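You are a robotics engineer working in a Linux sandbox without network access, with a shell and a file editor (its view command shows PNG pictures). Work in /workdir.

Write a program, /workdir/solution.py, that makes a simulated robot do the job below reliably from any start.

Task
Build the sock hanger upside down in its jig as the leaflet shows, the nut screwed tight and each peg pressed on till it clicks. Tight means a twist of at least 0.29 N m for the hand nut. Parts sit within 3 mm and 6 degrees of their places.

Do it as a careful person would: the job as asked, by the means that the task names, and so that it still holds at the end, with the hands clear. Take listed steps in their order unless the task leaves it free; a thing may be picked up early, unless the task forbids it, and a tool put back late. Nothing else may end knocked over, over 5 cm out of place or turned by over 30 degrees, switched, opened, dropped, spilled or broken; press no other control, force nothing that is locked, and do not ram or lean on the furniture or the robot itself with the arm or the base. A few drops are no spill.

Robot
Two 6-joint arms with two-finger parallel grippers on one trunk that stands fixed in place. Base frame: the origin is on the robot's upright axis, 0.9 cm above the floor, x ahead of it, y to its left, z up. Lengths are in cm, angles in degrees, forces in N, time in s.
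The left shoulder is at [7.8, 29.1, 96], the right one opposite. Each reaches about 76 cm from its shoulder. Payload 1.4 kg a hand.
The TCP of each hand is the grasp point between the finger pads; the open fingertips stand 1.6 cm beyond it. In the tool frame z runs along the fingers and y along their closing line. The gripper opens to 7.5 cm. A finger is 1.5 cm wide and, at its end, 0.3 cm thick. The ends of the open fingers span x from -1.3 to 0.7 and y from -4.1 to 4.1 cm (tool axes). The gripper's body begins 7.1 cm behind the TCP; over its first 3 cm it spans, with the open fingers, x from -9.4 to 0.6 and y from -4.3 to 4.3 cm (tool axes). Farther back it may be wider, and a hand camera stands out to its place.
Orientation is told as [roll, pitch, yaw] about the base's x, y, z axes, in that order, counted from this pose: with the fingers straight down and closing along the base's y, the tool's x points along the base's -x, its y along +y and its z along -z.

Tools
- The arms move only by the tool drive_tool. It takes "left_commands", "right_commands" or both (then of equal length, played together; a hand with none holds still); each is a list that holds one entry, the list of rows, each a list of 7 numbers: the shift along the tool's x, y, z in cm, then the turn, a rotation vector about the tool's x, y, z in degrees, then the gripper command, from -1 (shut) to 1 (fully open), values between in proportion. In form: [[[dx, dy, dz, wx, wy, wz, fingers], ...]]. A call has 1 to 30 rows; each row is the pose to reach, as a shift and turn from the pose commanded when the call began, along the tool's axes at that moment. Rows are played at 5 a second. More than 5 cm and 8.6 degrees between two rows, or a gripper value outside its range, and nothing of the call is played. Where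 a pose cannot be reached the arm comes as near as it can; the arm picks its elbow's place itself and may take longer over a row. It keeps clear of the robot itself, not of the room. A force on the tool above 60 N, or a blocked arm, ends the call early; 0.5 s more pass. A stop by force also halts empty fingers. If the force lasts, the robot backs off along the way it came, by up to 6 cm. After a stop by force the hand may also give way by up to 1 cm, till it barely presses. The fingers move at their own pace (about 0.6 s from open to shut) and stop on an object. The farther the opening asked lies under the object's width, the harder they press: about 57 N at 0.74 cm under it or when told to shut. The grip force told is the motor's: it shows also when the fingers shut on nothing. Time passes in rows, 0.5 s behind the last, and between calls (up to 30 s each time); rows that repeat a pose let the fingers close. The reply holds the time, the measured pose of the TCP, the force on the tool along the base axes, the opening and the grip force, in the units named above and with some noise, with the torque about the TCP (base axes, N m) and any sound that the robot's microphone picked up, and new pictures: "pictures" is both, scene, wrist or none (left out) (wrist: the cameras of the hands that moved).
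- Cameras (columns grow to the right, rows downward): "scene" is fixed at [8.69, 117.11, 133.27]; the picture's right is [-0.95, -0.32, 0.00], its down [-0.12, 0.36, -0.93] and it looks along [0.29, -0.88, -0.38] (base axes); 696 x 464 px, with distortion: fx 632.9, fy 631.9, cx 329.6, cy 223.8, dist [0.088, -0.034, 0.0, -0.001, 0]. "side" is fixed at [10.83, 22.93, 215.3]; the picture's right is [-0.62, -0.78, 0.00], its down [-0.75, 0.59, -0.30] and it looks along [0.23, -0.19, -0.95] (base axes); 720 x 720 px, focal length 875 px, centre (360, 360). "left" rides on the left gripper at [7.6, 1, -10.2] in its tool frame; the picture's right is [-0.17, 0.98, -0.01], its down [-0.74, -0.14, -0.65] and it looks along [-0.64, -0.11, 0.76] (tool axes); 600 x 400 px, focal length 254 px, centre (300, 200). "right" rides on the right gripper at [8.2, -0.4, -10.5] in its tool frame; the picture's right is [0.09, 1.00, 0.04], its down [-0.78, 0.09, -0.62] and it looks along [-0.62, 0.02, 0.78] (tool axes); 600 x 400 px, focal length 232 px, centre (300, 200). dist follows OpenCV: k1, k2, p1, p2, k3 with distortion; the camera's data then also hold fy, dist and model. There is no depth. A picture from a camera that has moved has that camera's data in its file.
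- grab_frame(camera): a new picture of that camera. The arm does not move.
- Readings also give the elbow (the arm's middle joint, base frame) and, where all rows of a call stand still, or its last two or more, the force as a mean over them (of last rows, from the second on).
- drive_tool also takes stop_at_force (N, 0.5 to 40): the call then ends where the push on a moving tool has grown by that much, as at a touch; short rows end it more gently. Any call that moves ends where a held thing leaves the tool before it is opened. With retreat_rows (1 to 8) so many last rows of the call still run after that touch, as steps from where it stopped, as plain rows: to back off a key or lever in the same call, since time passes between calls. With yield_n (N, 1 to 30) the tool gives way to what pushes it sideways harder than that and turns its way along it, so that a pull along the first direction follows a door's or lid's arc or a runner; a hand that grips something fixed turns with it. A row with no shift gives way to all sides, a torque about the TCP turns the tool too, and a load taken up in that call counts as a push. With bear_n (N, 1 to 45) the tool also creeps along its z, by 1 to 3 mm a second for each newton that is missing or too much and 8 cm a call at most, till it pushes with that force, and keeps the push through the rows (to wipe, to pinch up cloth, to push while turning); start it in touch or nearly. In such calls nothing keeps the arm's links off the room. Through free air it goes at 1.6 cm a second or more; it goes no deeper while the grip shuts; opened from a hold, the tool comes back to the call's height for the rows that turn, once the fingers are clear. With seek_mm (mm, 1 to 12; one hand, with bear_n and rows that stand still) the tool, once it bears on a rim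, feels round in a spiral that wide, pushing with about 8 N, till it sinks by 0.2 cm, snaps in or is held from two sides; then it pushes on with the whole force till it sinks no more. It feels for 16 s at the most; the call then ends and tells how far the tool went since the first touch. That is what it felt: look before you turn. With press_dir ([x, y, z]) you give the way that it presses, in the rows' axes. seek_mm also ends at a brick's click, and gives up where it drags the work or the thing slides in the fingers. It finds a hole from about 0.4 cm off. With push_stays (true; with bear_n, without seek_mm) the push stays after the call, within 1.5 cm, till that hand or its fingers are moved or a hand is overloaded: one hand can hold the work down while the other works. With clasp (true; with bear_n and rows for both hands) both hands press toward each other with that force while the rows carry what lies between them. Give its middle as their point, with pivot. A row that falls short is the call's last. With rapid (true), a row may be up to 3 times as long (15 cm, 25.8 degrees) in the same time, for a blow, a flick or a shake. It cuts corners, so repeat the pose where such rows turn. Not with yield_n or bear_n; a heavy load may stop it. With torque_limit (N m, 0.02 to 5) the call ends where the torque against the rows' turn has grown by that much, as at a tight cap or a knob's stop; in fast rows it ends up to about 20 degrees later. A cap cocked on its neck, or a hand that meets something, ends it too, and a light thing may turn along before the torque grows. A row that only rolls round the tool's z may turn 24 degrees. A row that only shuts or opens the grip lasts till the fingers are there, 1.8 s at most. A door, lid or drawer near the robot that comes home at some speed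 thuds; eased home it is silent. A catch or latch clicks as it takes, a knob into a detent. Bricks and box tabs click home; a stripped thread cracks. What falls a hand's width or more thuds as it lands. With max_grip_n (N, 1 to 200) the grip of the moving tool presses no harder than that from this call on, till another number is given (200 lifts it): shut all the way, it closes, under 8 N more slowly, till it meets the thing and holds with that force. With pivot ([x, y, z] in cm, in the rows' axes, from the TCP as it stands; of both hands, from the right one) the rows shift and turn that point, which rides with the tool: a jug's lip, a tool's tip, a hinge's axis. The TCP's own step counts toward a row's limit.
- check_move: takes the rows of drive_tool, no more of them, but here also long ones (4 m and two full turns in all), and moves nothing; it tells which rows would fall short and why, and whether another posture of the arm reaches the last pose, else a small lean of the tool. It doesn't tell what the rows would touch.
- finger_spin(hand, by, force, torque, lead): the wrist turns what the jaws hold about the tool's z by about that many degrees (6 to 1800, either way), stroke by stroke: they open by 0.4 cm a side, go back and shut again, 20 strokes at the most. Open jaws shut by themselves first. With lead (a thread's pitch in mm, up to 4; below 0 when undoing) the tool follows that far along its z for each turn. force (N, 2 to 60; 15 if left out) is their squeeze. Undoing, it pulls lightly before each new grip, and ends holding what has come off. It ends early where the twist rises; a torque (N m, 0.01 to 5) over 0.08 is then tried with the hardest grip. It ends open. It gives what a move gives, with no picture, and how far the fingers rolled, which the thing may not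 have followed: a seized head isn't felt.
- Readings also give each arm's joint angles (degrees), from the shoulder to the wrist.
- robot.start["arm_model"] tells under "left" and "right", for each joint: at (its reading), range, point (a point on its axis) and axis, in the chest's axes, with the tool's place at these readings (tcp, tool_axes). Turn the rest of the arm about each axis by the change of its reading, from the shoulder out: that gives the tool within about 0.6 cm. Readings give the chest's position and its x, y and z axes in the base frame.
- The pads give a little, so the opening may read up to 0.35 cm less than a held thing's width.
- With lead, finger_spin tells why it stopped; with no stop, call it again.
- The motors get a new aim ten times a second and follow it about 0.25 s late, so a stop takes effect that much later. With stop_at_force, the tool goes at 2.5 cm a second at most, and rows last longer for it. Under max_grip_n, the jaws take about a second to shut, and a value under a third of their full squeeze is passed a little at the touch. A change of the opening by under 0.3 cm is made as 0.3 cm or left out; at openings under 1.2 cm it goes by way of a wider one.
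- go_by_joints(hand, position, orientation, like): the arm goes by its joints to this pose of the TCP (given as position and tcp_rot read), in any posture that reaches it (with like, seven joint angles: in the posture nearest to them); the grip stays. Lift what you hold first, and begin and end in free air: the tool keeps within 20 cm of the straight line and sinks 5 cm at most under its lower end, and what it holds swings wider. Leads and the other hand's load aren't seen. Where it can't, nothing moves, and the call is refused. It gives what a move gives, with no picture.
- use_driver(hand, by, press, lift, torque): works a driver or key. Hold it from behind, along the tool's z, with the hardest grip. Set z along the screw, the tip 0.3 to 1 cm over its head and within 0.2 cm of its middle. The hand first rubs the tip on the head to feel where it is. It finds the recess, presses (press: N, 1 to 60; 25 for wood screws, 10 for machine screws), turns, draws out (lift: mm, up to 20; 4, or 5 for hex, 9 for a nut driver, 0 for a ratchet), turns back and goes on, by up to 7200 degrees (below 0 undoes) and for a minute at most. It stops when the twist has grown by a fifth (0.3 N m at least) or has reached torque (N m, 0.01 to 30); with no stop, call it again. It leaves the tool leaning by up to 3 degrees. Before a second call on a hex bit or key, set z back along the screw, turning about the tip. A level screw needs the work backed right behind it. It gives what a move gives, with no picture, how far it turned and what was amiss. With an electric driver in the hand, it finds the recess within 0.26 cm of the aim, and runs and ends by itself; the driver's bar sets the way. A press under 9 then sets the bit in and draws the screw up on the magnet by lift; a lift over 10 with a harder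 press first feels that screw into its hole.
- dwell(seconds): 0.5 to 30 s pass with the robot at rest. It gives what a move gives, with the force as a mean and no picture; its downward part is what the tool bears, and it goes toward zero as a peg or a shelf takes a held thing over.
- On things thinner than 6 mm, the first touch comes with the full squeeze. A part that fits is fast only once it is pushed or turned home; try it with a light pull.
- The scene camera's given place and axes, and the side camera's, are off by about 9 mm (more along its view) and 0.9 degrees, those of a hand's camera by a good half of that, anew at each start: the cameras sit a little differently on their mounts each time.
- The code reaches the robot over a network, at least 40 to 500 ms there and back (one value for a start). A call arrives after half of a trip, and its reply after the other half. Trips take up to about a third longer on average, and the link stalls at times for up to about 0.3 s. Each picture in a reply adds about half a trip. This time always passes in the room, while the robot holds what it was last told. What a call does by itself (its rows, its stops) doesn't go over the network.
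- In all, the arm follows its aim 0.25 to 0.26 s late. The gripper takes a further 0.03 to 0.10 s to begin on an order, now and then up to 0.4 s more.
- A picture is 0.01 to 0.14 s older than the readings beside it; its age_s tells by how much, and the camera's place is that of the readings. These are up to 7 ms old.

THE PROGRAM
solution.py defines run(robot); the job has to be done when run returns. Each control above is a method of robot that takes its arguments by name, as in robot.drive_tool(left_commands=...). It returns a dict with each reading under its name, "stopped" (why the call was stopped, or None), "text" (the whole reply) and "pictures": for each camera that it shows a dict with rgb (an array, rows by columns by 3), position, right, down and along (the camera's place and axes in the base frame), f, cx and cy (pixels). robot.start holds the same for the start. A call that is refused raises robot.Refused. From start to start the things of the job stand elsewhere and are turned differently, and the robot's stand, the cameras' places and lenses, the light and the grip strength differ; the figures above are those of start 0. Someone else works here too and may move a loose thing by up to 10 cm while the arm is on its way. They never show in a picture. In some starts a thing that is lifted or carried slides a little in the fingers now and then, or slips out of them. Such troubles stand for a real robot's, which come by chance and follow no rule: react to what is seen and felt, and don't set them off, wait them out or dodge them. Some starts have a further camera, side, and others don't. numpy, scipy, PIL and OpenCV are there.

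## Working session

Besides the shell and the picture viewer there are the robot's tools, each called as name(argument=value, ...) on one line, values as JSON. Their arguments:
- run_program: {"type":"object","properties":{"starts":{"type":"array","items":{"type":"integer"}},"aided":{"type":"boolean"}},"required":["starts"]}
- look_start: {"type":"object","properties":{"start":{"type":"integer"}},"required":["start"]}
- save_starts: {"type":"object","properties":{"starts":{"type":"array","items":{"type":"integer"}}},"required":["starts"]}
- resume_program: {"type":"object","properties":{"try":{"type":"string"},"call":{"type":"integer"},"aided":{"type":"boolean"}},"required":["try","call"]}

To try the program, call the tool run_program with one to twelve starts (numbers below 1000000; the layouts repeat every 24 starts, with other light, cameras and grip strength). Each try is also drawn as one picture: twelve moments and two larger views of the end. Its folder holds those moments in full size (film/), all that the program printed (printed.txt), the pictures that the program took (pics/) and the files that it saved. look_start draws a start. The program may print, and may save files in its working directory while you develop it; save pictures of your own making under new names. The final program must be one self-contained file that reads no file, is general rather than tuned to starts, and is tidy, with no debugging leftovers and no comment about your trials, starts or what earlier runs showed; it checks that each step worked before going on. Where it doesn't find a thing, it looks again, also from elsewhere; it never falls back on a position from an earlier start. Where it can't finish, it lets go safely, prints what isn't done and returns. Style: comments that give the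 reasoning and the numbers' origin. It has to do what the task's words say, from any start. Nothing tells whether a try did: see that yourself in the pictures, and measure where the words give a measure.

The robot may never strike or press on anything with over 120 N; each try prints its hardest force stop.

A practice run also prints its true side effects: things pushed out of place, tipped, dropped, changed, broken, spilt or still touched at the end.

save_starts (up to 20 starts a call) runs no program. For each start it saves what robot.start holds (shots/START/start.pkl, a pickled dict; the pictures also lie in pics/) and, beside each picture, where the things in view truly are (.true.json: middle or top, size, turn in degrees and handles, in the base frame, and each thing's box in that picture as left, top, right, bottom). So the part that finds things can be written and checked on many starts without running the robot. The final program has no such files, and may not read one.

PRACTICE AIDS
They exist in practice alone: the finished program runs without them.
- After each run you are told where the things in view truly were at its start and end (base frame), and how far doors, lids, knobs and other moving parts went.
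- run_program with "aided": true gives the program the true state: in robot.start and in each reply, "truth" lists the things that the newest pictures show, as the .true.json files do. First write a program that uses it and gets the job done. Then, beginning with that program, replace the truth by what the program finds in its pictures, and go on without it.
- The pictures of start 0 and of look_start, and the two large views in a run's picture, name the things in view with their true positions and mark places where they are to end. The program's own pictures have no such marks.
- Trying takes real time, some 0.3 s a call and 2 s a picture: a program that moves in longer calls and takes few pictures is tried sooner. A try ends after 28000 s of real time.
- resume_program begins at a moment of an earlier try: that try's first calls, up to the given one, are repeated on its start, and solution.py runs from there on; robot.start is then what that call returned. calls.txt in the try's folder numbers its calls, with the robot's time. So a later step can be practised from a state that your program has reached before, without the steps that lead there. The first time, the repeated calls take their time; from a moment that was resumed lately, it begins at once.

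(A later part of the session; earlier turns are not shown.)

```bash
cd /workdir && wc -l src/*.py && cat src/65_handling.py
```

```text
   144 src/10_geom.py
   105 src/20_shape.py
    61 src/25_kit.py
   270 src/30_vision.py
   180 src/35_estimator.py
   305 src/40_hand.py
   145 src/50_cell.py
   372 src/55_find.py
   245 src/60_plan.py
   149 src/62_rake.py
   271 src/65_handling.py
    99 src/68_fasten.py
   220 src/70_job.py
   100 src/90_dbg.py
  2666 total


# ---------------------------------------------------------------------------
# Handling: picking a part up, laying it down, and getting it onto its pin
# ---------------------------------------------------------------------------

# How far the pin, screw or stud that a part goes onto stands above the part's seat.
PIN_TOPS = {"arm": PIN_HEIGHT, "disc": SCREW_HEIGHT - ARM_HEIGHT, "nut": SCREW_HEIGHT - ARM_HEIGHT - DISC_HEIGHT,
            "peg": STUD_HEIGHT}


class Handler(Finder):
    def hole(self, part):
        """The mouth of a part's hole, in its own frame."""
        return X * ARM_HOLE * self.scale * (part.kind == "arm")

    def pick(self, leg):
        hand, part, grasp = leg.hand, leg.part, leg.grasp
        dbg("PICK", part.kind, part.material, hand.side, grasp.label, leg.skew, part.position, "cost %.1f" % leg.cost, "seat" if leg.seat else "relay")  #DBG

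        approach, span, _ = grasp.askew(part.kind, *leg.skew)

        def tool(rise):
            return nudged(bearing(part) @ approach, Z * rise)

        planned = tool(0)
        self.travel(hand, hand.model.links_for(tool(3.5)), span * self.scale + SPARE, picture=True)
        picture = hand.picture()
        self.track(hand, picture, hand.fingers, 30)
        self.scan(hand, picture)
        moved = inverse(planned) @ tool(0)
        if part not in self.things or norm(moved[:3, 3]) > 1.2 or norm(turn_of(moved[:3, :3])) > 15:
            raise Setback(f"the {part.kind} is not where it was")
        for _ in range(3):
            hand.settle(tool(1.5), within=0.35)
            self.estimator.loosen(part, doubt((0.1, 0.1, 0.02), 1))
            self.look(hand, [part])
            if norm((hand.model.pose - tool(0))[:2, 3]) < 0.35:
                break
        else:
            raise Setback(f"the hand does not get over the {part.kind}")
        try:
            if leg.skew[1] or hand.model.links[2] < -42 and part.kind != "arm":
                self.scoop(hand, part, grasp, tool(0))
            else:
                hand.move(tool(0))
                hand.settle(tool(0), within=0.12)
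                self.shut(hand, part, grasp, tool(0))
        except Setback:
            self.lose(part)  # it wasn't there, or it has been pushed: it has to be found anew
            raise
        self.take(hand, part, grasp)
        hand.move(nudged(hand.model.pose, Z * 3.5), picture=True)
        self.check_hold(hand)
        dbg("  lifted gap", hand.gap, truth_of(part, self.scale))  #DBG

    def scoop(self, hand, part, grasp, tool):
        """Shut the fingers with their tips bearing lightly on the floor: for a leaning grip, or a stretched, unsteady arm."""
        hand.follow([hand.model.links_for(tool), hand.model.links_for(nudged(tool, -Z * 0.6)) + hand.push_offset(tool[:3, 3], -Z * 2)])
        dbg("    scoop err", hand.model.pose[:3, 3] - tool[:3, 3])  #DBG
        for opening in np.arange(hand.gap - 1, grasp.width, -1.2):
            hand.grip(opening)
        dbg("    scoop err", hand.model.pose[:3, 3] - tool[:3, 3])  #DBG
        self.shut(hand, part, grasp, hand.model.pose)

    def shut(self, hand, part, grasp, tool):
        """Shut the fingers on a part, if they have got to their pose, and check that it is between them."""
        dbg("    at grasp err", hand.model.pose[:3, 3] - tool[:3, 3], truth_of(part, self.scale))  #DBG
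        if norm((hand.model.pose - tool)[:3, 3]) > 0.55:
            raise Setback(f"the fingers do not get around the {part.kind}")
        hand.grip(0)
        if not max(0.2, grasp.width * self.scale - 0.75) < hand.gap < grasp.width * self.scale + 0.3:
            dbg("  gap", hand.gap)  #DBG
            hand.grip(max(hand.gap, grasp.width * self.scale) + SPARE)
            raise Setback(f"the fingers have missed the {part.kind}")

    def take(self, hand, part, grasp):
        """From now on the part rides with the hand, squared up and centred between its fingers."""
        pinch = grasp.pinch[:3, 3]
        frame = inverse(hand.model.pose) @ part.pose @ pose(pinch)
        frame = nudged(frame, -Y * frame[1, 3], swing(frame[:3, :3] @ (frame[1, :3] * grasp.square), Y))
        part.frame, part.holder, part.mounted, hand.held = frame @ pose(-pinch), hand.model, False, part
        self.estimator.put(part, doubt((0.15, 0.07, 0.15), (2, 4, 2)))

    def check_hold(self, hand):
        """Find the held part in the fingers anew: it may have slid, or slipped out."""
        part, picture = hand.held, hand.picture()
        if hand.gap < 0.2:
            raise Setback(f"the {part.kind} is not in the fingers")
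        if part.kind == "peg" and hand.gap < 3:  # the pads have rolled it till its sides or its jaws' backs lie flat on them
            along = part.frame[:3, 2]
            side = unit(np.cross(Y, along))
            frames = [pose(part.frame[:3, 3], np.array([x, np.cross(along, x), along]).T) for x in (side, np.cross(along, side))]
            merits = []
            for part.frame in frames:
                merits.append(self.fit(hand, picture, part).merit)
            part.frame = frames[np.argmax(merits)]
        slides = [((slide, 0.02, slide), (0.5, 2 + 10 * slide, 0.5)) for slide in (0.05, 0.3, 0.8)]
        fits = [self.fit(hand, picture, part, doubt(*slide, hand.model.pose[:3, :3])) for slide in slides]
        best = np.argmax([fit.merit - 0.05 * rank for rank, fit in enumerate(fits)])
        self.estimator.loosen(part, doubt(*slides[best]))
        # Glare may take half of its edges, and the hub may hide nearly all of it.
        if not self.track(hand, picture, part, support=0.45) and fits[0].outline > 70:
            raise Setback(f"the {part.kind} sits oddly in the fingers")

    def let_go(self, hand, seat=None):
        """Take the push off, open the fingers and rise clear; the part stays where it is, or settles on its seat."""
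        part = hand.held
        hand.relax()
        part.frame, part.holder, hand.held = part.pose, None, None
        self.estimator.put(part, doubt(0.2, 3))
        if seat:
            goal = seat.pose(self.scale)
            axes = goal[:3, :3] if part.kind == "arm" else turn(swing(part.pose[:3, 2], Z)) @ part.pose[:3, :3]
            # A nut that is not yet screwed on, or a peg that has not clicked, stands about 6 mm high.
            part.frame, part.mounted, seat.part = pose(goal[:3, 3] + Z * 0.6 * (not seat.fast), axes), True, part
            slack = doubt((0.05, 0.05, 0.05 if seat.fast else 0.3), (0.5, 0.5, 5 if part.kind == "peg" else 1))
            self.estimator.put(part, slack, seat.base)
        hand.grip(hand.gap + SPARE)
        hand.move(nudged(hand.model.pose, Z * 3.5), picture=True)

    def lay_down(self, hand, tool):
        """Put the held part down with the tool at this pose, after a look that the spot is still free."""
        part = hand.held
        self.travel(hand, hand.model.links_for(nudged(tool, Z * 3.5)), picture=True)
        self.scan(hand, hand.picture())
        cloud = apply(tool @ part.frame, CLOUDS[part.kind] * self.scale)
        if self.heights(cloud, PARTS).any():
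            raise Setback("something lies on the spot")
        tool = nudged(tool, Z * (self.table - cloud[:, 2].min()))
        hand.move(tool)
        hand.settle(tool, within=0.15, tries=1)
        self.let_go(hand)
        middle = self.middle(part)
        part.frame, slack = self.resting(part.kind, middle, heading(part.pose[:3, 2 if part.kind == "peg" else 0]), part)
        self.estimator.put(part, slack, self.jig)
        part.trust = 0.5
        self.scan(hand, hand.picture())
        dbg("  laid", part in self.things, truth_of(part, self.scale))  #DBG

    def stroke(self, part, stroke):
        """Slide a part along, with the tip bearing lightly on the floor, and find it anew; gives it, or None."""
        (_, hand, tool, shift, _), before, count = stroke, self.middle(part), len(self.loose(part.material))
        self.planner.mistrust[hand, heading(shift) // 45] += 1  # it stays only if the part doesn't move
        self.travel(hand, hand.model.links_for(nudged(tool, Z * 3.5)), 0, picture=True)
        if hand.held:
            frame = hand.held.frame
            self.check_hold(hand)
            if norm(hand.held.frame[:3, 0] - frame[:3, 0]) > 0.05:
                raise Setback("the stick has slid in the fingers")
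        self.scan(hand, hand.picture())
        if part not in self.things or norm(self.middle(part) - before) > 1.2:
            raise Setback(f"the {part.kind} is not where it was")
        tool = nudged(tool, self.middle(part) - before)
        hand.settle(nudged(tool, Z * 1.8), within=0.25)
        press = hand.push_offset(before, -Z * 2)
        path = [hand.model.links_for(nudged(tool, shift * share)) for share in np.linspace(0, 1, int(2 * norm(shift)))]
        hand.follow(path[:1] + [links + press for links in path], free=False)
        hand.move(nudged(tool, shift - unit(shift) * 0.4 + Z * 3.5), picture=True)
        dbg("  RAKED", shift, truth_of(part, self.scale), "yaw before %.0f" % heading(part.pose[:3, 2 * (part.kind == "peg")]), hand.model.links.round())  #DBG
        part.frame = nudged(part.frame, shift / 2)
        self.lose(part)
        others = self.loose(part.material)
        self.scan(hand, hand.picture())
        self.gather(part.material, count)
        part = next((new for new in self.loose(part.material) if new not in others), None)
        self.planner.mistrust[hand, heading(shift) // 45] -= bool(part and norm(self.middle(part) - before) > 1)
        return part

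    def over_seat(self, leg, rise):
        """The tool's pose that holds the part upright, this high over its seat."""
        goal = leg.seat.pose(self.scale)
        if leg.part.kind != "arm":  # a round part goes on at the heading that was planned for the tool
            axes = (leg.end @ leg.part.frame)[:3, :3]
            goal = pose(goal[:3, 3], turn(swing(axes[:, 2], goal[:3, 2])) @ axes)
        return nudged(goal, Z * rise) @ inverse(leg.part.frame)

    def miss(self, part, seat):
        return apply(part.pose, self.hole(part)) - apply(seat.pose(self.scale), self.hole(part))

    def rattle(self, amount):
        """The hanger sits loosely in its jig, so it may have shifted as a whole."""
        self.estimator.loosen_together([thing for thing in self.things if thing.mounted], self.hub.position,
                                       amount**2 * doubt((0.02, 0.02, 0.01), (0.05, 0.05, 0.3)))

    def sight(self, leg):
        """How far the held part's hole is from its seat, by one picture of both."""
        hand, part, base = leg.hand, leg.part, leg.seat.base
        self.estimator.loosen(part, doubt((0.03, 0.02, 0.03), (0.3, 0.7, 0.3)))
        self.estimator.loosen(base, doubt((0.01, 0.01, 0.005), (0.03, 0.03, 0.1)))
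        self.rattle(1)
        picture = hand.picture()
        if not self.track(hand, picture, part, 1):
            self.check_hold(hand)
        for thing in self.things:
            if thing.mounted:
                self.track(hand, picture, thing, 1 if thing is base else 5, 0.45 if thing is self.hub else 0.6)
        return self.miss(part, leg.seat)

    def thread(self, leg):
        """Get the held part's hole over its pin, which leaves about a millimetre of room; gives the height of its landing.

        The part is set down on the pin's top in small hops. Resting there, its height is known, so one picture
        tells the miss in both level directions. Each landing that fails rules out a spot, so the aim moves on.
        """
        hand, part = leg.hand, leg.part
        top = PIN_TOPS[part.kind] * self.scale
        # From how far off the hole finds the pin, the dips that hint at that and prove it, and the push that it
        # takes. A peg's socket grips its stud at once, so only its giving way to a push tells that it is on.
        catch, doubtful, sure, push = (0.14, (-0.6, 0.6), 0.15, 8) if part.kind == "peg" else (0.065, (0.06, 0.3), 0.22, 3)
        self.travel(hand, hand.model.links_for(self.over_seat(leg, top + 2.2)), picture=True)
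        hand.heard_snap = False
        self.check_hold(hand)
        self.look(hand, [self.jig])
        self.rattle(2)
        miss = self.sight(leg)
        spots = level_grid((0, 0), 0.6, 0.025).reshape(-1, 3)[:, :2]
        untried, aim, slide, levels, bias = np.ones(len(spots)), np.zeros(2), np.zeros(2), [], np.zeros(3)
        for _ in range(5):
            for _ in range(3):
                hand.move(nudged(self.over_seat(leg, top + 0.6), bias), picture=True)
                miss = self.sight(leg)
                dbg("  hover", miss, truth_of(part, self.scale))  #DBG
                if norm((miss - bias)[:2]) < 0.4 and miss[2] < top + 1.2:
                    break
            for _ in range(6):
                hole = apply(part.frame, self.hole(part))
                target = apply(leg.seat.pose(self.scale), self.hole(part)) + bias + (*(aim - slide), top)
                hand.line_up(hole, target, catch / 2)
                hand.land(hole, target)
                hand.sink(hole, 2, 0.4, 2)
                miss = self.sight(leg)
                dbg("  land", miss, "want", bias + (*aim, top), truth_of(part, self.scale))  #DBG
                level = miss[2]
                if doubtful[0] < top + bias[2] - level < doubtful[1] and norm(miss[:2]) < 0.45:  # see whether it goes on
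                    hand.sink(hole, push, 0.4, 2.5)
                    miss = self.sight(leg)
                    dbg("  sink", miss, truth_of(part, self.scale))  #DBG
                beside = norm(miss[:2]) > 0.5 or part.kind == "peg" and max(top + bias[2], level) - miss[2] > 0.7
                if hand.heard_snap or max(top + bias[2], level) - miss[2] > sure and not beside:
                    return level
                if norm(miss[:2]) > 0.7 or not -0.4 < miss[2] - top < 0.8:
                    break
                ray = unit(target - hand.model.camera[:3, 3])
                spread = 0.2**2 * np.outer(ray, ray) + np.diag([0.05, 0.05, 0.08])**2  # a picture tells little of range
                gain = spread[2] / spread[2, 2]
                levels.append(level - top)
                landed = (miss - gain * (miss[2] - top))[:2]
                slide = np.clip(slide + 0.4 * (landed - aim), -0.2, 0.2)
                bias, spread = gain * max(np.median(levels[-4:]), -0.05), (spread - np.outer(gain, spread[2]))[:2, :2]
                untried *= 1 - 0.8 * ramp(norm(spots - landed), 1.4 * catch, 0.6 * catch)
                chance = untried * np.exp(-np.sqrt((spots @ np.linalg.inv(spread) * spots).sum(1)))
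                aim = spots[ndimage.gaussian_filter(chance.reshape(49, 49), 26 * catch).argmax()]
                if angle_between(part.pose[:3, 2], Z) > 3.5:
                    break
            hand.move(nudged(hand.model.pose, Z * (top + 1 - self.miss(part, leg.seat)[2])))
        raise Setback(f"the {part.kind} did not find its pin")

    def lower(self, leg):
        """Slide an arm or the disc down its pin. An arm that rests on the hub's ribs is rubbed across till it drops between them."""
        height = self.miss(leg.part, leg.seat)[2]
        for rub in (2.5, 3.5, 4.5, 5):
            if height < 0.35:
                return
            leg.hand.sink(apply(leg.part.frame, self.hole(leg.part)), 1.5, min(height, 0.8), 2, rub * (leg.part.kind == "arm"))
            height = self.sight(leg)[2]
            dbg("  lower", self.miss(leg.part, leg.seat), truth_of(leg.part, self.scale))  #DBG
        if height > 0.9:
            raise Setback(f"the {leg.part.kind} does not go down")
```

```bash
cd /workdir && cat src/70_job.py src/68_fasten.py
```

```text
# ---------------------------------------------------------------------------
# The job, in the leaflet's order: the arms on the hub's pins, the disc, the
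# nut, yellow pegs on the inner studs, blue ones on the outer, red on the nut
# ---------------------------------------------------------------------------

class Job(Fastener):
    RISKY = 11  # what a grip costs whose fingers come down 40 degrees askew, or brush another part

    def __init__(self, robot):
        super().__init__(robot)
        self.planner, self.seats, self.troubles = Raker(self), {}, (Setback, robot.Refused)
        self.ready, self.strokes_left = set(), 50

    def seats_for(self, material, built):
        """The leaflet's places for the parts of a colour, on what has been built so far."""
        if material == "teal":
            places = [(self.hub, pose(axes=turn(Z * 90 * k)) @ pose(X * (PIN_RADIUS - ARM_HOLE))) for k in range(4)]
        elif material == "orange":
            places = [(self.hub, pose(Z * ARM_HEIGHT))]
        elif material == "dark":
            places = [(built["orange"][0].part, pose(Z * DISC_HEIGHT))]
        elif material == "red":
            places = [(built["dark"][0].part, pose(Z * NUT_HEIGHT))]
        else:
            places = [(arm.part, pose((ARM_STUDS[material], 0, ARM_HEIGHT))) for arm in built["teal"]]
        return [Seat(*place) for place in places]

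    def confirm(self, hand, seat):
        """Check that a part shows on its seat, from other sides too if need be. If not, it is loose again, or lost."""
        part, picture = seat.part, hand.picture()
        for attempt in range(4):
            if attempt:
                hand, picture = self.inspect(self.middle(part))
            for thing in (self.jig, seat.base):
                self.track(hand, picture, thing)
            there, free = (self.fit(hand, picture, part, doubt(slack, 8 * slack)) for slack in (0, 0.4))
            shift = norm(apply(free.pose, self.hole(part)) - apply(there.start, self.hole(part)))
            moved = free.support > 0.7 and free.merit > there.merit + 0.12
            askew = moved and shift > (0.7 if part.kind == "peg" else 0.4)
            dbg("  CONFIRM", "%.2f/%.2f %.2f/%.2f shift %.2f" % (there.support, free.support, there.merit, free.merit, shift), truth_of(part, self.scale))  #DBG
            if askew and attempt:
                break
            if moved and not askew:
                part.frame = free.pose
                self.estimator.put(part, doubt(0.2, 3), seat.base)
            if not askew and self.track(hand, picture, part) or part.kind == "peg" and seat.fast:
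                return
        seat.part, seat.fast, part.mounted = None, False, False
        if askew:
            part.frame = free.pose
            self.estimator.put(part, doubt(0.2, 3), seat.base)
        else:
            self.lose(part)
        raise Setback(f"the {part.kind} did not stay on its seat")

    def mount(self, leg):
        hand, part, seat = leg.hand, leg.part, leg.seat
        level = self.thread(leg)
        if part.kind == "peg":
            seat.fast = self.click(hand, part)
            if not seat.fast:
                hand.relax()
                miss = self.sight(leg)
                dbg("  pressed", miss, "level %.2f" % level, truth_of(part, self.scale))  #DBG
                if norm(miss[:2]) > 0.5 or not 0.12 < level - miss[2] < 0.8:
                    raise Setback("the peg is not on its stud")
        elif part.kind != "nut":
            self.lower(leg)
            seat.fast = True
        self.let_go(hand, seat)
        self.confirm(hand, seat)

    def carry(self, leg):
        self.planner.mistrust[leg.hand, leg.grasp] += 2  # it stays only if the leg fails
        self.pick(leg)
        if leg.seat:
            self.mount(leg)
            self.planner.mistrust.clear()
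        else:
            if leg.end is not None:
                self.lay_down(leg.hand, leg.end)
            self.planner.mistrust[leg.hand, leg.grasp] -= 2

    def rake(self, part, seats):
        """Slide a part along till it is easy to grip; tells whether there was a way to."""
        raked = False
        while part and self.strokes_left and (stroke := self.planner.stroke_for(part)):
            raked = True
            self.strokes_left -= 1
            if stroke.fetch:
                self.planner.mistrust[stroke.hand] += 0.5  # if it gets nowhere, the other hand is to try
                self.carry(stroke.fetch)
            elif (part := self.stroke(part, stroke)) and (leg := self.planner.plan(part, seats, True)) and leg.risk < self.RISKY - 3:
                break
        for hand in self.hands:
            if hand.held:
                self.lay_down(hand, self.planner.spot_for(hand))
        return raked

    def make_ready(self):
        """Clear the jig, and fetch what is out of reach or would be once the hanger stands; tells whether all is ready."""
        built, ghosts = {}, []
        for material, (kind, count) in KIT.items():
            self.gather(material, count)
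            seats = built[material] = self.seats_for(material, built)
            for seat in seats:
                seat.part = Thing(kind, SHAPES[kind], material, seat.pose(self.scale))
                seat.part.mounted = True
                ghosts.append(seat.part)
            for part in self.loose(material):
                if part not in self.ready and self.fetch(part, seats, ghosts):
                    return False
                self.ready.add(part)
        return True

    def fetch(self, part, seats, ghosts):
        """Take a part a step toward the open table if it lies in the jig, or badly; tells whether it did."""
        later, in_jig = self.planner.plan(part, seats, True, ghosts), self.heights(self.middle(part)[None], ("jig",))[0]
        hemmed_in = in_jig or not later or later.risk > 5 and norm(part.position - self.jig.position) < 22
        now = hemmed_in and self.planner.plan(part, seats, True, direct=False)
        if hemmed_in: dbg("CLEAR?", part.material, part.position, later and round(later.risk, 1), now and round(now.risk, 1))  #DBG
        leg = now if now and (in_jig or not later or later.risk > now.risk + 3) else later
        if (not leg or leg.risk > self.RISKY) and self.rake(part, seats):
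            return True
        if leg is not later:
            self.carry(leg)
        return leg is not later

    def advance(self, material, seats):
        """Take a loose part of a colour one step toward one of these seats."""
        self.gather(material, len(seats), 1)
        parts = self.loose(material)
        # Far seats first: the hand has to reach over the near ones.
        for seat in sorted(seats, key=lambda seat: -norm(seat.pose(self.scale)[:2, 3])):
            for relays, limit in ((False, 9), (True, math.inf)):
                legs = [self.planner.plan(part, [seat], relays) for part in parts]
                legs = [leg for leg in legs if leg and leg.cost < limit]
                if legs:
                    leg = min(legs, key=lambda leg: leg.cost)
                    if leg.risk < self.RISKY + 3 or not self.rake(leg.part, seats):
                        self.carry(leg)
                    return
        if not any(self.rake(part, seats) for part in parts):
            raise Setback(f"no {material} {KIT[material][0]} is in sight and in reach")

    def fill(self, material):
        """Take the next step with the parts of a colour; tells whether they are all fast on their seats."""
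        seats = self.seats.setdefault(material, self.seats_for(material, self.seats))
        for seat in seats:
            if seat.part and not seat.fast:
                if seat.tried:
                    self.confirm(self.inspect(seat.part.position)[0], seat)
                seat.tried = True
                seat.fast = self.tighten(seat) if seat.part.kind == "nut" else self.press_home(seat)
                break
        else:
            if not all(seat.part for seat in seats):
                self.advance(material, [seat for seat in seats if seat.part is None])
        checkpoint(self, material + str(sum(bool(seat.part) + bool(seat.fast) for seat in seats) / 2))  #DBG
        return all(seat.fast for seat in seats)

    def recover(self):
        """Lift the hands out of trouble, and lay down what they still hold."""
        for hand in self.hands:
            if not hand.parked:
                hand.relax()
                if not hand.held and hand.opening < hand.gap + 0.1:
                    hand.grip(hand.gap + SPARE)
                hand.move(nudged(hand.model.pose, Z * np.clip(self.table + 20 - hand.model.pose[2, 3], 0, 3.5)))
            if hand.held and hand.gap < 0.2:
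                self.lose(hand.held)
                hand.held = None
            elif hand.held:
                self.lay_down(hand, self.planner.spot_for(hand))

    def persist(self, step, *arguments):
        """Repeat a step till it tells that it is done; after a setback, get clear first."""
        setback = None
        for _ in range(40):
            try:
                if setback:
                    self.recover()
                setback = None
                if step(*arguments):
                    return
            except self.troubles as trouble:
                setback = trouble
                dbg("SETBACK", setback); DBG["setbacks"] += 1; assert DBG["setbacks"] < DBG["most"]  #DBG
        raise setback or Setback("it makes no headway")

    def build(self):
        for step in (self.survey, self.take_stock, self.make_ready):
            self.persist(step)
        for material in KIT:
            self.persist(self.fill, material)

    def withdraw(self):
        """Put down what is still held, and park both hands clear of the work."""
        self.recover()
        for hand in self.hands:
            if not hand.parked:
                self.travel(hand, hand.park)
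        return True

    def undone(self):
        counts = {material: count - sum(seat.fast for seat in self.seats.get(material, ())) for material, (_, count) in KIT.items()}
        return ", ".join(f"{count} {material} {KIT[material][0]}(s)" for material, count in counts.items() if count)


def run(robot):
    job = Job(robot)
    try:
        job.build()
        print("The sock hanger is built: the nut is tight and every peg is home.")
    except job.troubles as trouble:
        print(f"Stopped, as {trouble}. Not fixed in place: {job.undone()}.")
    with contextlib.suppress(*job.troubles):
        job.persist(job.withdraw)
    flush_pic()  #DBG

# ---------------------------------------------------------------------------
# Fastening: the nut's thread and the pegs' snaps
# ---------------------------------------------------------------------------

class Fastener(Handler):
    # In N cm. While the nut runs down, the twist reads up to 25 too high; so this makes sure of the 29 that are
    # asked. Once the nut is down, a step of 14 degrees adds about 30, and the thread bears over 140.
    TIGHT = 58

    def grips_on(self, seat, low, high, width):
        """The ways to grip a round part on its seat: a hand, a grasp, and its longest clockwise run of yaws."""
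        grips, middle = [], seat.pose(self.scale)[:3, 3]
        for hand, tilt in itertools.product(self.hands, (0, 12, 24, 34, 42)):
            grasp, runs = Grasp(0, low, high, 0, tilt, width, 0), [[]]
            for yaw in range(180, -180, -7):
                tool = pose(middle, turn(Z * yaw)) @ grasp.tool
                links = hand.model.links_for(np.array([tool, nudged(tool, Z * 4.5)]))
                if joint_room(links).min() > 4 and self.cost_at(hand, links[0], width + SPARE, self.obstacles(hand, seat.part)) < 3:
                    runs[-1].append(yaw)
                else:
                    runs.append([])
            if any(runs):
                grips.append((hand, grasp, max(runs, key=len)))
        if not grips:
            raise Setback(f"no hand reaches the {seat.part.kind}")
        return grips

    def watch(self, hand, seat):
        """See how far down a part on its seat has come; tells whether it showed."""
        self.estimator.loosen(seat.part, doubt((0.02, 0.02, 0.15), 0.2))
        self.rattle(3)
        return self.look(hand, [self.jig, self.hub, seat.base, seat.part])[-1]

    def tighten(self, seat):
        """Screw the nut down stroke by stroke. The tool has to lean to reach it, so it swings about the screw."""
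        nut = seat.part
        hand, grasp, yaws = max(self.grips_on(seat, 0.4, 1.3, 2 * NUT_RADIUS), key=lambda grip: len(grip[2]) - 8 * grip[1].cost)
        opening = grasp.width * self.scale + 1.5 * SPARE
        dbg("TIGHTEN", hand.side, grasp.label, yaws[0], yaws[-1])  #DBG

        def path(angles, rise):
            return [hand.model.links_for(pose(nut.position + Z * rise, turn(Z * yaw)) @ grasp.tool) for yaw in angles]

        self.travel(hand, path(yaws, 3.5)[0], opening, picture=True)
        for _ in range(10 * 360 // (7 * len(yaws))):  # the thread is about eight turns long
            self.watch(hand, seat)
            dbg("  stroke", self.miss(nut, seat), truth_of(nut, self.scale))  #DBG
            tool = pose(nut.position, turn(Z * yaws[0])) @ grasp.tool
            hand.settle(tool, within=0.16)
            self.shut(hand, nut, grasp, tool)
            tight = hand.turn_till(path(yaws[2::2], -0.1), self.TIGHT)
            hand.relax()
            hand.grip(opening)
            if tight:
                hand.move(nudged(hand.model.pose, Z * 3.5), picture=True)
                self.watch(hand, seat)
                dbg("  TIGHT", self.miss(nut, seat), truth_of(nut, self.scale))  #DBG
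                return self.miss(nut, seat)[2] < 0.4
            hand.follow(path(yaws[::-1], 0.2), picture=True)
        return False

    def click(self, hand, peg, leans=(0,)):
        """Press a peg that stands on its stud, harder each time, till it snaps home; tells whether it did."""
        joints, start, foot = hand.model.joints, hand.model.pose, peg.position
        # Push fits take up to 38 N, and about four fifths of the commanded force get past the joints' friction.
        offsets = [hand.strongest_push(foot, force, leans) for force in np.geomspace(9, 50, 16)]
        with contextlib.suppress(Setback):
            for offset in offsets:
                if offset is None or hand.heard_snap or norm((hand.model.pose - start)[:3, 3]) > 3.5:
                    break
                hand.play([joints + offset])
                dbg("  press %.0f" % (np.geomspace(9, 50, 16)[[o is offset for o in offsets].index(True)]), hand.reply[hand.side + "_force"], (hand.model.pose - start)[:3, 3], hand.heard_snap)  #DBG
        return hand.heard_snap

    def press_home(self, seat):
        """A level tool presses with only 20 N; for more, grip the peg anew from above, with the fingertips on its socket."""
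        peg = seat.part
        hand, grasp, yaws = min(self.grips_on(seat, 1.5, 4.2, 2 * PEG_RADIUS), key=lambda grip: grip[1].cost + 1 / len(grip[2]))
        yaw, opening = yaws[len(yaws) // 2], grasp.width * self.scale + 2 * SPARE
        dbg("PRESS", hand.side, grasp.label, yaws[0], yaws[-1])  #DBG

        def tool(rise):  # a loose peg may lean on its stud
            return pose(peg.position, turn(swing(Z, peg.pose[:3, 2])) @ turn(Z * yaw)) @ pose(Z * rise) @ grasp.tool

        self.travel(hand, hand.model.links_for(tool(5.5)), opening, picture=True)
        self.watch(hand, seat)
        hand.settle(tool(4.5), within=0.3)
        hand.settle(tool(0), within=0.16)
        self.shut(hand, peg, grasp, tool(0))
        if angle_between(peg.pose[:3, 2], Z) > 4:
            peg.frame = pose(peg.position, turn(swing(peg.pose[:3, 2], Z)) @ peg.pose[:3, :3])
            hand.move(tool(0))
        hand.heard_snap = False
        self.click(hand, peg, range(0, 25, 3))
        hand.relax()
        hand.grip(opening)
        hand.move(nudged(hand.model.pose, Z * 5.5), picture=True)
        return self.watch(hand, seat) and norm(self.miss(peg, seat)) < 0.15 or hand.heard_snap
```

```bash
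cd /workdir && cat src/55_find.py
```

```text
# ---------------------------------------------------------------------------
# Finding things. Colours, seen from above, say roughly where a thing may lie;
# only a fit of its edges makes it count as found.
# ---------------------------------------------------------------------------

KIT = {"teal": ("arm", 4), "orange": ("disc", 1), "dark": ("nut", 1),
       "yellow": ("peg", 4), "blue": ("peg", 4), "red": ("peg", 1)}
# How a part rests on a level top, with its middle over the origin. A peg's jaws hang 3 degrees below its socket.
RESTS = {"arm": pose(), "disc": pose(), "nut": pose(), "peg": pose((-PEG_LENGTH / 2, 0, PEG_RADIUS + 0.07), turn(Y * 93))}


def footprint(points, yaw, cell, rim):
    """A template of the points' hull, seen from above: it adds up to 1 inside, and to -1 on a rim around it."""
    half = int((norm(points[:, :2]).max() + rim) / cell) + 2
    inside = np.zeros((2 * half + 1,) * 2, np.uint8)
    cells = (points @ turn(Z * yaw).T)[:, :2] / cell + half
    cv2.fillConvexPoly(inside, cv2.convexHull(np.int32(cells * 8)), 1, shift=3)
    around = (ndimage.distance_transform_edt(inside == 0) <= rim / cell) & (inside == 0)
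    return np.float32(inside / inside.sum() - around / max(around.sum(), 1))


def level_grid(middle, reach, cell):
    steps = np.arange(-reach, reach + cell / 2, cell)
    return np.stack([*np.meshgrid(steps + middle[0], steps + middle[1]), np.zeros((len(steps),) * 2)], -1)


def seen_from_above(picture, image, points):
    """An image's values at a grid of points in the room; 0 outside the picture."""
    pixels, depth = picture.project(points)
    return cv2.remap(np.float32(image), np.float32(pixels), None, cv2.INTER_LINEAR) * (depth > 2)


def best_places(scores, grid, yaws, count, apart):
    """The highest peaks of a stack of score maps, one for each yaw: score, position and yaw."""
    top = scores.max(0)
    for _ in range(count):
        at = np.unravel_index(top.argmax(), top.shape)
        yield top[at], grid[at], yaws[scores[(slice(None), *at)].argmax()]
        top[norm(grid - grid[at]) < apart] = -np.inf


def leaflet_layers():
    """The leaflet shows as print higher up, and as paper that is paler than the table before and beside it."""
    def strip(z, y0, y1, ahead=0.0):
        x = z * math.tan(LEAFLET_LEAN * RAD) + ahead
        return box(x - 0.7, x + 0.7, y0, y1, z, z)[0]

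    layers = [("print", strip(z, -20, 20), 0, 1) for z in (11, 16, 21)]
    for sign in (1, -1):
        layers.append(("white", strip(0, -21, 21, 1.4 * sign), 0, 2 * sign))
        layers += [("white", strip(4, end * (21 - 0.5 * sign), end * (21 - 4 * sign)), 0, 0.6 * sign) for end in (1, -1)]
    return layers


class Finder(Workplace):
    def __init__(self, robot):
        super().__init__(robot)
        self.ground, self.eyes, self.last_seen, self.glimpses = None, [], {}, {}

    def recall(self, hand, picture):
        """Put an arm's model back to where a picture was taken."""
        self.estimator.arm_moved(hand.model, picture.joints)
        picture.pose = hand.model.camera

    def find_fixture(self, views, kind, material, layers, period, table):
        """Search all pictures at once. A layer is (material, points of a level outline, width of its rim, weight)."""
        grid, yaws = level_grid((45, 0), 80, 1.0), np.arange(0, period, 5)
        scores = np.zeros((len(yaws), *grid.shape[:2]))
        clear = [~(picture.hidden | picture.mask(self.things + [self.shelf], self.scale, 3)) for _, picture in views]
        votes = {look: [(2 * likeness(picture.rgb, look) - 1) * free for (_, picture), free in zip(views, clear)]
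                 for look in {layer[0] for layer in layers}}
        for look, points, rim, weight in layers:
            level = grid + Z * (table + points[0, 2])
            total, count = (sum(seen_from_above(picture, image, level) for (_, picture), image in zip(views, images))
                            for images in (votes[look], clear))
            evidence = np.float32(total / (count + 1))
            scores += [weight * cv2.filter2D(evidence, -1, footprint(points, yaw, 1.0, rim)) for yaw in yaws]
        if kind == "leaflet":  # it faces the robot and can't stand in the jig
            scores[np.abs(angle_gap(yaws[:, None, None], np.arctan2(grid[..., 1], grid[..., 0]) / RAD)) > 45] = -np.inf
            scores[:, norm((grid - self.jig.position)[..., :2]) < 18] = -np.inf
        found = []
        for _, position, yaw in best_places(scores, grid, yaws, 3, 5):
            thing = Thing(kind, SHAPES[kind], material, pose(position + Z * table, turn(Z * yaw)), scales=kind != "leaflet")
            slack = doubt((1.3, 1.3, 1.0 if kind == "jig" else 0.02), (0.05, 5 if kind == "leaflet" else 0.05, 3), turn(Z * yaw))
            worth = []
            for hand, picture in views:
                self.recall(hand, picture)
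                fit = self.fit(hand, picture, thing, slack)
                worth.append(fit.support**2 * fit.outline)
            found.append((sum(worth), thing, worth))
        _, thing, worth = max(found, key=lambda entry: entry[0])
        dbg("fixture", kind, [(round(f[0]), f[1].position, round(heading(f[1].pose[:3, 0]))) for f in found])  #DBG
        self.estimator.put(thing, slack, self.jig)
        # Weak evidence first, while the arms' errors are large; the leaflet's print is easily taken for its edge.
        for scatter, index in itertools.product((200, 60 if kind == "leaflet" else 15), np.argsort(worth)[::-1]):
            self.recall(*views[index])
            thing.trust += self.track(*views[index], thing, scatter, 0.45)
        if not thing.trust and kind != "leaflet":  # an unsure leaflet is still worth keeping clear of
            self.estimator.forget(thing)
            return None
        return thing

    def find_fixtures(self, views):
        """Find the jig with its hub, the pin board and the leaflet."""
        plate, top = SHAPES["jig"].corners[0][4:], circle(4, DECK)
        self.jig = self.find_fixture(views, "jig", "wood", [("wood", plate, 4, 1), ("white", top, 0, 0.5)], 90, TABLE_GUESS)
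        if self.jig is None:
            raise Setback("the jig is not in sight")
        self.hub = Thing("hub", SHAPES["hub"], "white", self.jig.pose @ pose(Z * DECK * self.scale))
        self.hub.mounted = True
        self.estimator.put(self.hub, doubt((0.08, 0.08, 0.03), (0.1, 0.1, 0.8)), self.jig)
        self.find_fixture(views, "board", "wood", [("wood", SHAPES["board"].corners[0][4:], 3, 1)], 90, self.table)
        self.find_fixture(views, "leaflet", "white", leaflet_layers(), 360, self.table)

    def heights(self, points, kinds=("jig", "board"), but=None):
        """The height above the table of what lies under each point, up to a part's thickness above the plates."""
        levels = np.arange(0.1, 2.6, 0.2) * self.scale
        probes = (points[:, None] * (1, 1, 0) + np.outer(self.table + levels, Z)).reshape(-1, 3)
        filled = np.zeros(len(probes), bool)
        for thing in self.things:
            if thing is not but and thing.holder is None and thing.kind in kinds:
                filled |= thing.shape.distances(apply(inverse(thing.pose), probes) / self.scale, 0.1) < 0
        return (filled.reshape(len(points), -1) * (levels + 0.1 * self.scale)).max(1)

    def resting(self, kind, position, yaw, but=None):
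        """The pose of a part that lies there with its middle lowest, and its doubt, which is larger near a step."""
        frame = pose((*position[:2], self.table), turn(Z * yaw))
        rest = pose(RESTS[kind][:3, 3] * self.scale, RESTS[kind][:3, :3])
        cloud = apply(rest, CLOUDS[kind] * self.scale)
        even = np.ptp(self.heights(apply(frame, cloud * (1.05, 1.2, 1)), ("jig", "board", *PARTS), but)) < 0.1
        lift, tilt = (0.03, 0.5) if even else (0.2, 3 if kind == "arm" else 7)
        spin = (12, max(tilt, 2), 7) if kind == "peg" else (tilt, tilt, 5)
        along = np.linspace(cloud[:, 0].min(), cloud[:, 0].max(), 21)
        under = np.minimum(self.heights(apply(frame, np.outer(along, X))), PLATE * self.scale)
        slopes = np.linspace(-0.3, 0.3, 31)
        middles = (under - np.outer(slopes, along)).max(1)
        propped = pose(Z * middles.min(), turn(-Y * math.atan(slopes[middles.argmin()]) / RAD))
        return frame @ propped @ rest, doubt((0.35, 0.35, lift), spin, frame[:3, :3])

    def other_ways(self, part):
        """Poses that look much like a part's own: the same way round, and end for end."""
        ends = [part.pose]
        if part.kind in ("arm", "peg"):
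            middle = Z * PEG_LENGTH / 2 * self.scale if part.kind == "peg" else 0 * Z
            along = part.pose[:3, 2 if part.kind == "peg" else 0]
            aside = unit(np.cross(Z, along))
            flip = turn(180 * np.cross(along, aside)) @ turn(aside * 6 * (part.kind == "peg"))
            ends.append(nudged(part.pose @ pose(middle), 0, turn_of(flip)) @ pose(-middle))
        return [[end @ pose(axes=turn(Z * roll)) for roll in ((0, 90) if part.kind == "peg" else (0,))] for end in ends]

    def try_ways(self, hand, picture, part, slack):
        """The best fit for each way round of a part."""
        others = [thing for thing in self.screens() if thing is not part]
        fits = []
        for frames in self.other_ways(part):
            twins = [Thing(part.kind, part.shape, part.material, frame) for frame in frames]
            for twin in twins:
                twin.tints = part.tints
            fits.append(max((self.estimator.fit(hand.model, picture, twin, others, slack) for twin in twins),
                            key=lambda fit: fit.merit))
        return fits

    def review(self, hand, picture, part):
        """Check a loose part against a picture: is it still there, and which way round? Tells whether it was seen."""
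        middle = self.middle(part)
        if not picture.contains(middle):
            return False
        sharpness = min(picture.focal[0] / norm(middle - picture.pose[:3, 3]) / 10, 1.5)**2  # 1 at 10 pixels a cm
        fits = self.try_ways(hand, picture, part, doubt((0.2, 0.2, 0.1), 5 if part.kind == "peg" else 2))
        weight = sharpness * min(fit.shown for fit in fits)**2
        support = max(fit.support for fit in fits)
        part.trust = min(part.trust + weight * np.interp(support, (0.35, 0.6, 0.8), (-3, 0, 1)), 2)
        dbg("      review", part.material, middle, "w %.2f" % weight, [(round(f.support, 2), round(f.merit, 2)) for f in fits], "trust %.1f bias %.2f" % (part.trust, part.bias))  #DBG
        if part.trust < 0:
            self.lose(part)
        if support < 0.6:
            return False
        part.bias = min(part.bias + weight * (fits[0].merit - fits[-1].merit), 0.3)
        best = fits[0] if part.bias >= 0 else fits[-1]
        if not np.allclose(best.start, part.pose) and (part.bias < 0 or weight > 0.4):
            self.enter(part, best.start)
        part.bias = abs(part.bias)
        self.estimator.loosen(part, doubt((0.05, 0.05, 0.01), 0.5))
        if self.track(hand, picture, part):
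            return True
        self.enter(part, best.pose)  # it has been pushed a little
        return self.track(hand, picture, part)

    def lose(self, part):
        self.last_seen[part.material] = self.glimpses[part.material] = self.middle(part)
        self.estimator.forget(part)

    def enter(self, part, frame):
        middle = apply(frame, part.shape.middle * self.scale)
        part.frame = frame
        yaw = heading(frame[:3, 2 if part.kind == "peg" else 0])
        self.estimator.put(part, self.resting(part.kind, middle, yaw, part)[1], self.jig)

    def discover(self, hand, picture, material):
        """Enter the parts of one colour that a picture shows and that aren't known yet."""
        kind = KIT[material][0]
        outline = apply(RESTS[kind], CLOUDS[kind]) * self.scale
        height = self.table + outline[:, 2].mean()
        like = likeness(picture.rgb, material)
        if material in ("yellow", "orange", "red"):  # on and near wood, only what is more vivid than the wood counts
            wood = self.jig.tints.get(hand.side, COLOURS["wood"][::2])
            hue, saturation, _ = hsv(picture.rgb)
            like *= ramp(np.abs(angle_gap(hue, wood[0])) / 50 + saturation - wood[1], 0.1, 0.25)
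        blind = picture.hidden | picture.mask([self.shelf] + [t for t in self.things if t.kind == "leaflet"], self.scale, 3)
        known = picture.mask([thing for thing in self.things if thing.kind in PARTS], self.scale, 2)
        count, labels, boxes, centres = cv2.connectedComponentsWithStats(np.uint8((like > 0.5) & ~blind & ~known))
        area = cv2.contourArea(cv2.convexHull(np.float32(outline[:, :2])))
        yaws = np.arange(0, 180, {"arm": 6, "peg": 12}.get(kind, 180))
        for label in range(1, count):
            centre = picture.on_level(centres[label], height)
            reach = norm(centre - picture.pose[:3, 3])
            share = boxes[label, cv2.CC_STAT_AREA] * (picture.project(centre)[1] / picture.focal[0])**2 / area
            if not 0.2 < share < 8 or reach > 55:
                continue
            grid = level_grid(centre, 2 * SHAPES[kind].radius + 3, 0.25)
            level = grid + Z * (height + min(self.heights(centre[None])[0], PLATE))
            blob = cv2.dilate(np.uint8(labels == label), np.ones((5, 5), np.uint8)) * like
            for _ in range(1 + int(share)):
                plan = seen_from_above(picture, blob * ~known, level)
                scores = np.array([cv2.filter2D(plan, -1, footprint(outline, yaw, 0.25, 0.5)) for yaw in yaws])
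                places = [place for place in best_places(scores, grid, yaws, 2, 1.0) if place[0] > 0.2]
                part = next(filter(None, (self.prove(hand, picture, material, *place[1:]) for place in places)), None)
                if part is None:
                    break
                known |= picture.mask([part], self.scale, 2)

    def prove(self, hand, picture, material, position, yaw):
        """Enter a part that is thought to lie there, if its edges bear that out."""
        kind = KIT[material][0]
        frame, slack = self.resting(kind, position, yaw)
        fit = max(self.try_ways(hand, picture, Thing(kind, SHAPES[kind], material, frame), slack), key=lambda fit: fit.merit)
        middle = apply(fit.pose, SHAPES[kind].middle * self.scale)
        dbg("      prove", material, middle, "sup %.2f shown %.2f out %.0f sur %.1f" % (fit.support, fit.shown, fit.outline, fit.surprise))  #DBG
        taken = any(thing.shape.distances(apply(inverse(thing.pose), middle[None]) / self.scale, 1)[0] < 0.25
                    for thing in self.things if thing.kind in PARTS)
        if taken:
            return None
        # Where it has been glimpsed before, less of it needs to show: a part close behind the jig's block never shows whole.
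        least = 0.35 if norm(middle - self.glimpses.get(material, 0)) < 3 and fit.support > 0.8 else 0.6
        if fit.support < 0.72 or fit.shown < least or fit.surprise > 5:
            if fit.support > 0.6:
                self.glimpses[material] = middle
            return None
        part = fit.thing
        self.estimator.put(part, slack, self.jig)
        self.estimator.believe(hand.model, fit, 3)
        self.review(hand, picture, part)
        return part

    def scan(self, hand, picture):
        """Bring everything that a picture shows up to date; gives the loose parts that were seen again."""
        for thing in self.things:
            if thing.kind in ("jig", "board"):
                self.track(hand, picture, thing)
        seen = [part for part in self.loose() if self.review(hand, picture, part)]
        for material, (_, count) in KIT.items():
            if sum(t.material == material and (t.mounted or t in seen or t.holder is not None) for t in self.things) < count:
                self.discover(hand, picture, material)
        return seen

    def loose(self, material=None):
        return [thing for thing in self.things if thing.kind in PARTS and not thing.mounted
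                and thing.holder is None and material in (None, thing.material)]

    def in_sight(self, eye, points):
        """Which points no fixture and no mounted part hides from an eye."""
        free = np.ones(len(points), bool)
        for thing in self.things + [self.shelf]:
            if thing.mounted or thing.kind not in PARTS:
                into, size = inverse(thing.pose), self.scale if thing.scales else 1.0
                free &= ~thing.shape.hides(apply(into, eye) / size, apply(into, points) / size)
        return free

    def inspect(self, target):
        """Take a close picture of a place, from another side than the last times; gives the hand and the picture."""
        options = []
        around = target + circle(2.2, 0.3, sides=8)
        for hand, swivel, tilt, reach in itertools.product(self.hands, (0, -35, 35, -75, 75, -90, 90), (-15, 0, 15, 30), (20, 25, 32)):
            outward, camera = heading(target - MOUNT[hand.side]), hand.model.camera_on_tool
            axes = tool_axes(outward + swivel, tilt)
            # The place is to show a little above the picture's middle, clear of the fingers.
            eye = target - axes @ camera[:3, :3] @ turn(X * 18) @ Z * reach
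            if abs(swivel) == 90:  # with the place at the picture's side, the tool can lean, and the camera gets farther out
                axes = turn(-30 * turn(Z * outward)[:, 1]) @ axes
            links = hand.model.links_for(pose(eye - axes @ camera[:3, 3], axes))
            if joint_room(links) > 1:
                cost = reach / 8 + abs(swivel) / 80 + abs(tilt) / 40 + 8 * np.mean(~self.in_sight(eye, around))
                cost += sum(3 * ramp(norm(eye - old), 12, 0) for old in self.eyes[-12:]) + 0.4 * hand.parked
                options.append((cost, hand, links, eye))
        for _, hand, links, eye in sorted(options, key=lambda option: option[0]):
            if self.cost_at(hand, links, hand.OPEN, self.obstacles(hand), hand.load, 1.5) < 0.5:
                self.eyes.append(eye)
                self.travel(hand, links, None if hand.held else hand.OPEN, picture=True)
                return hand, hand.picture()
        raise Setback("no camera can get near that place")

    def search(self, material, count):
        """Look over the table, beginning where such a part was glimpsed or last seen, till enough of them are known."""
        points = level_grid((45, 0), 80, 4).reshape(-1, 3) + Z * (self.table + 1.5)
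        hull = cv2.convexHull(np.float32(self.ground))
        beyond = np.array([-cv2.pointPolygonTest(hull, (float(x), float(y)), True) for x, y, _ in points])
        order = norm(points - self.last_seen.get(material, self.jig.position)) + 3 * np.maximum(beyond, 0)
        left = (beyond < 18) & (self.heights(points) < 2)
        looked = []
        for _ in range(30):
            if len(self.loose(material)) >= count or not left.any():
                break
            target = self.glimpses.get(material)
            if target is None or self.heights(target[None], PARTS)[0] or sum(norm(target - old) < 4 for old in looked) > 2:
                target = points[left][order[left].argmin()]
            looked.append(target)
            left &= norm(points - target) > 5
            with contextlib.suppress(Setback):
                hand, picture = self.inspect(target)
                self.scan(hand, picture)
                eye = picture.pose[:3, 3]
                shown = seen_from_above(picture, ~picture.hidden, points[None])[0] > 0.5
                whole = [self.in_sight(eye, points + shift) for shift in circle(1.5, 0, sides=3)]
                left &= ~(shown & picture.contains(points, 25) & np.all(whole, 0) & (norm(points - eye) < 34))

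    def gather(self, material, count, enough=None):
        """Make sure of this many loose parts of a colour, or of enough to go on: where and which way round they lie."""
        for _ in range(2):
            self.search(material, enough or count)
            for part, _ in itertools.product(self.loose(material), range(2)):
                if part in self.things and (part.trust < 1 or part.bias < {"arm": 0.04, "peg": 0.12}.get(part.kind, 0)):
                    with contextlib.suppress(Setback):
                        self.scan(*self.inspect(self.middle(part)))
            for part in sorted(self.loose(material), key=lambda part: -part.trust)[count:]:
                self.estimator.forget(part)  # more than the kit has

    def survey(self):
        """Calibrate the cameras, sweep them over the table from above the leaflet's height, and find everything."""
        views = []
        for hand in self.hands:
            self.calibrate(hand)
            hand.follow([hand.park], opening=hand.OPEN, picture=True)
            views.append((hand, hand.picture()))
        for hand in self.hands:
            for outward, *others in ((45, 8, -8, 82), (0, 15, -22, 77), (-45, 15, -22, 77), (-55, 0, 3, 84), (-10, 0, 3, 84)):
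                hand.follow([np.array([outward * np.sign(hand.park[0]), *others, 0, 0])], picture=True)
                views.append((hand, hand.picture()))
            hand.follow([hand.park])
        try:
            self.find_fixtures(views)
            for view in views:
                self.recall(*view)
                self.scan(*view)
        finally:
            for hand in self.hands:
                hand.read(hand.reply)
        self.mark_ground()
        return True

    def take_stock(self):
        for material, (_, count) in KIT.items():
            self.gather(material, count)
        self.mark_ground()
        dbg('STOCK', round(self.scale, 3), [(p.material, round(p.trust, 1), round(p.bias, 2)) for p in self.loose()]); checkpoint(self, 'stock')  #DBG
        return True

    def mark_ground(self):
        """The table is known to reach as far as things stand on it."""
        corners = [apply(thing.pose, thing.shape.corners[0] * self.scale) for thing in self.things if thing.trust >= 1]
        self.ground = np.vstack([points[points[:, 2] < self.table + 3, :2] for points in corners])
```

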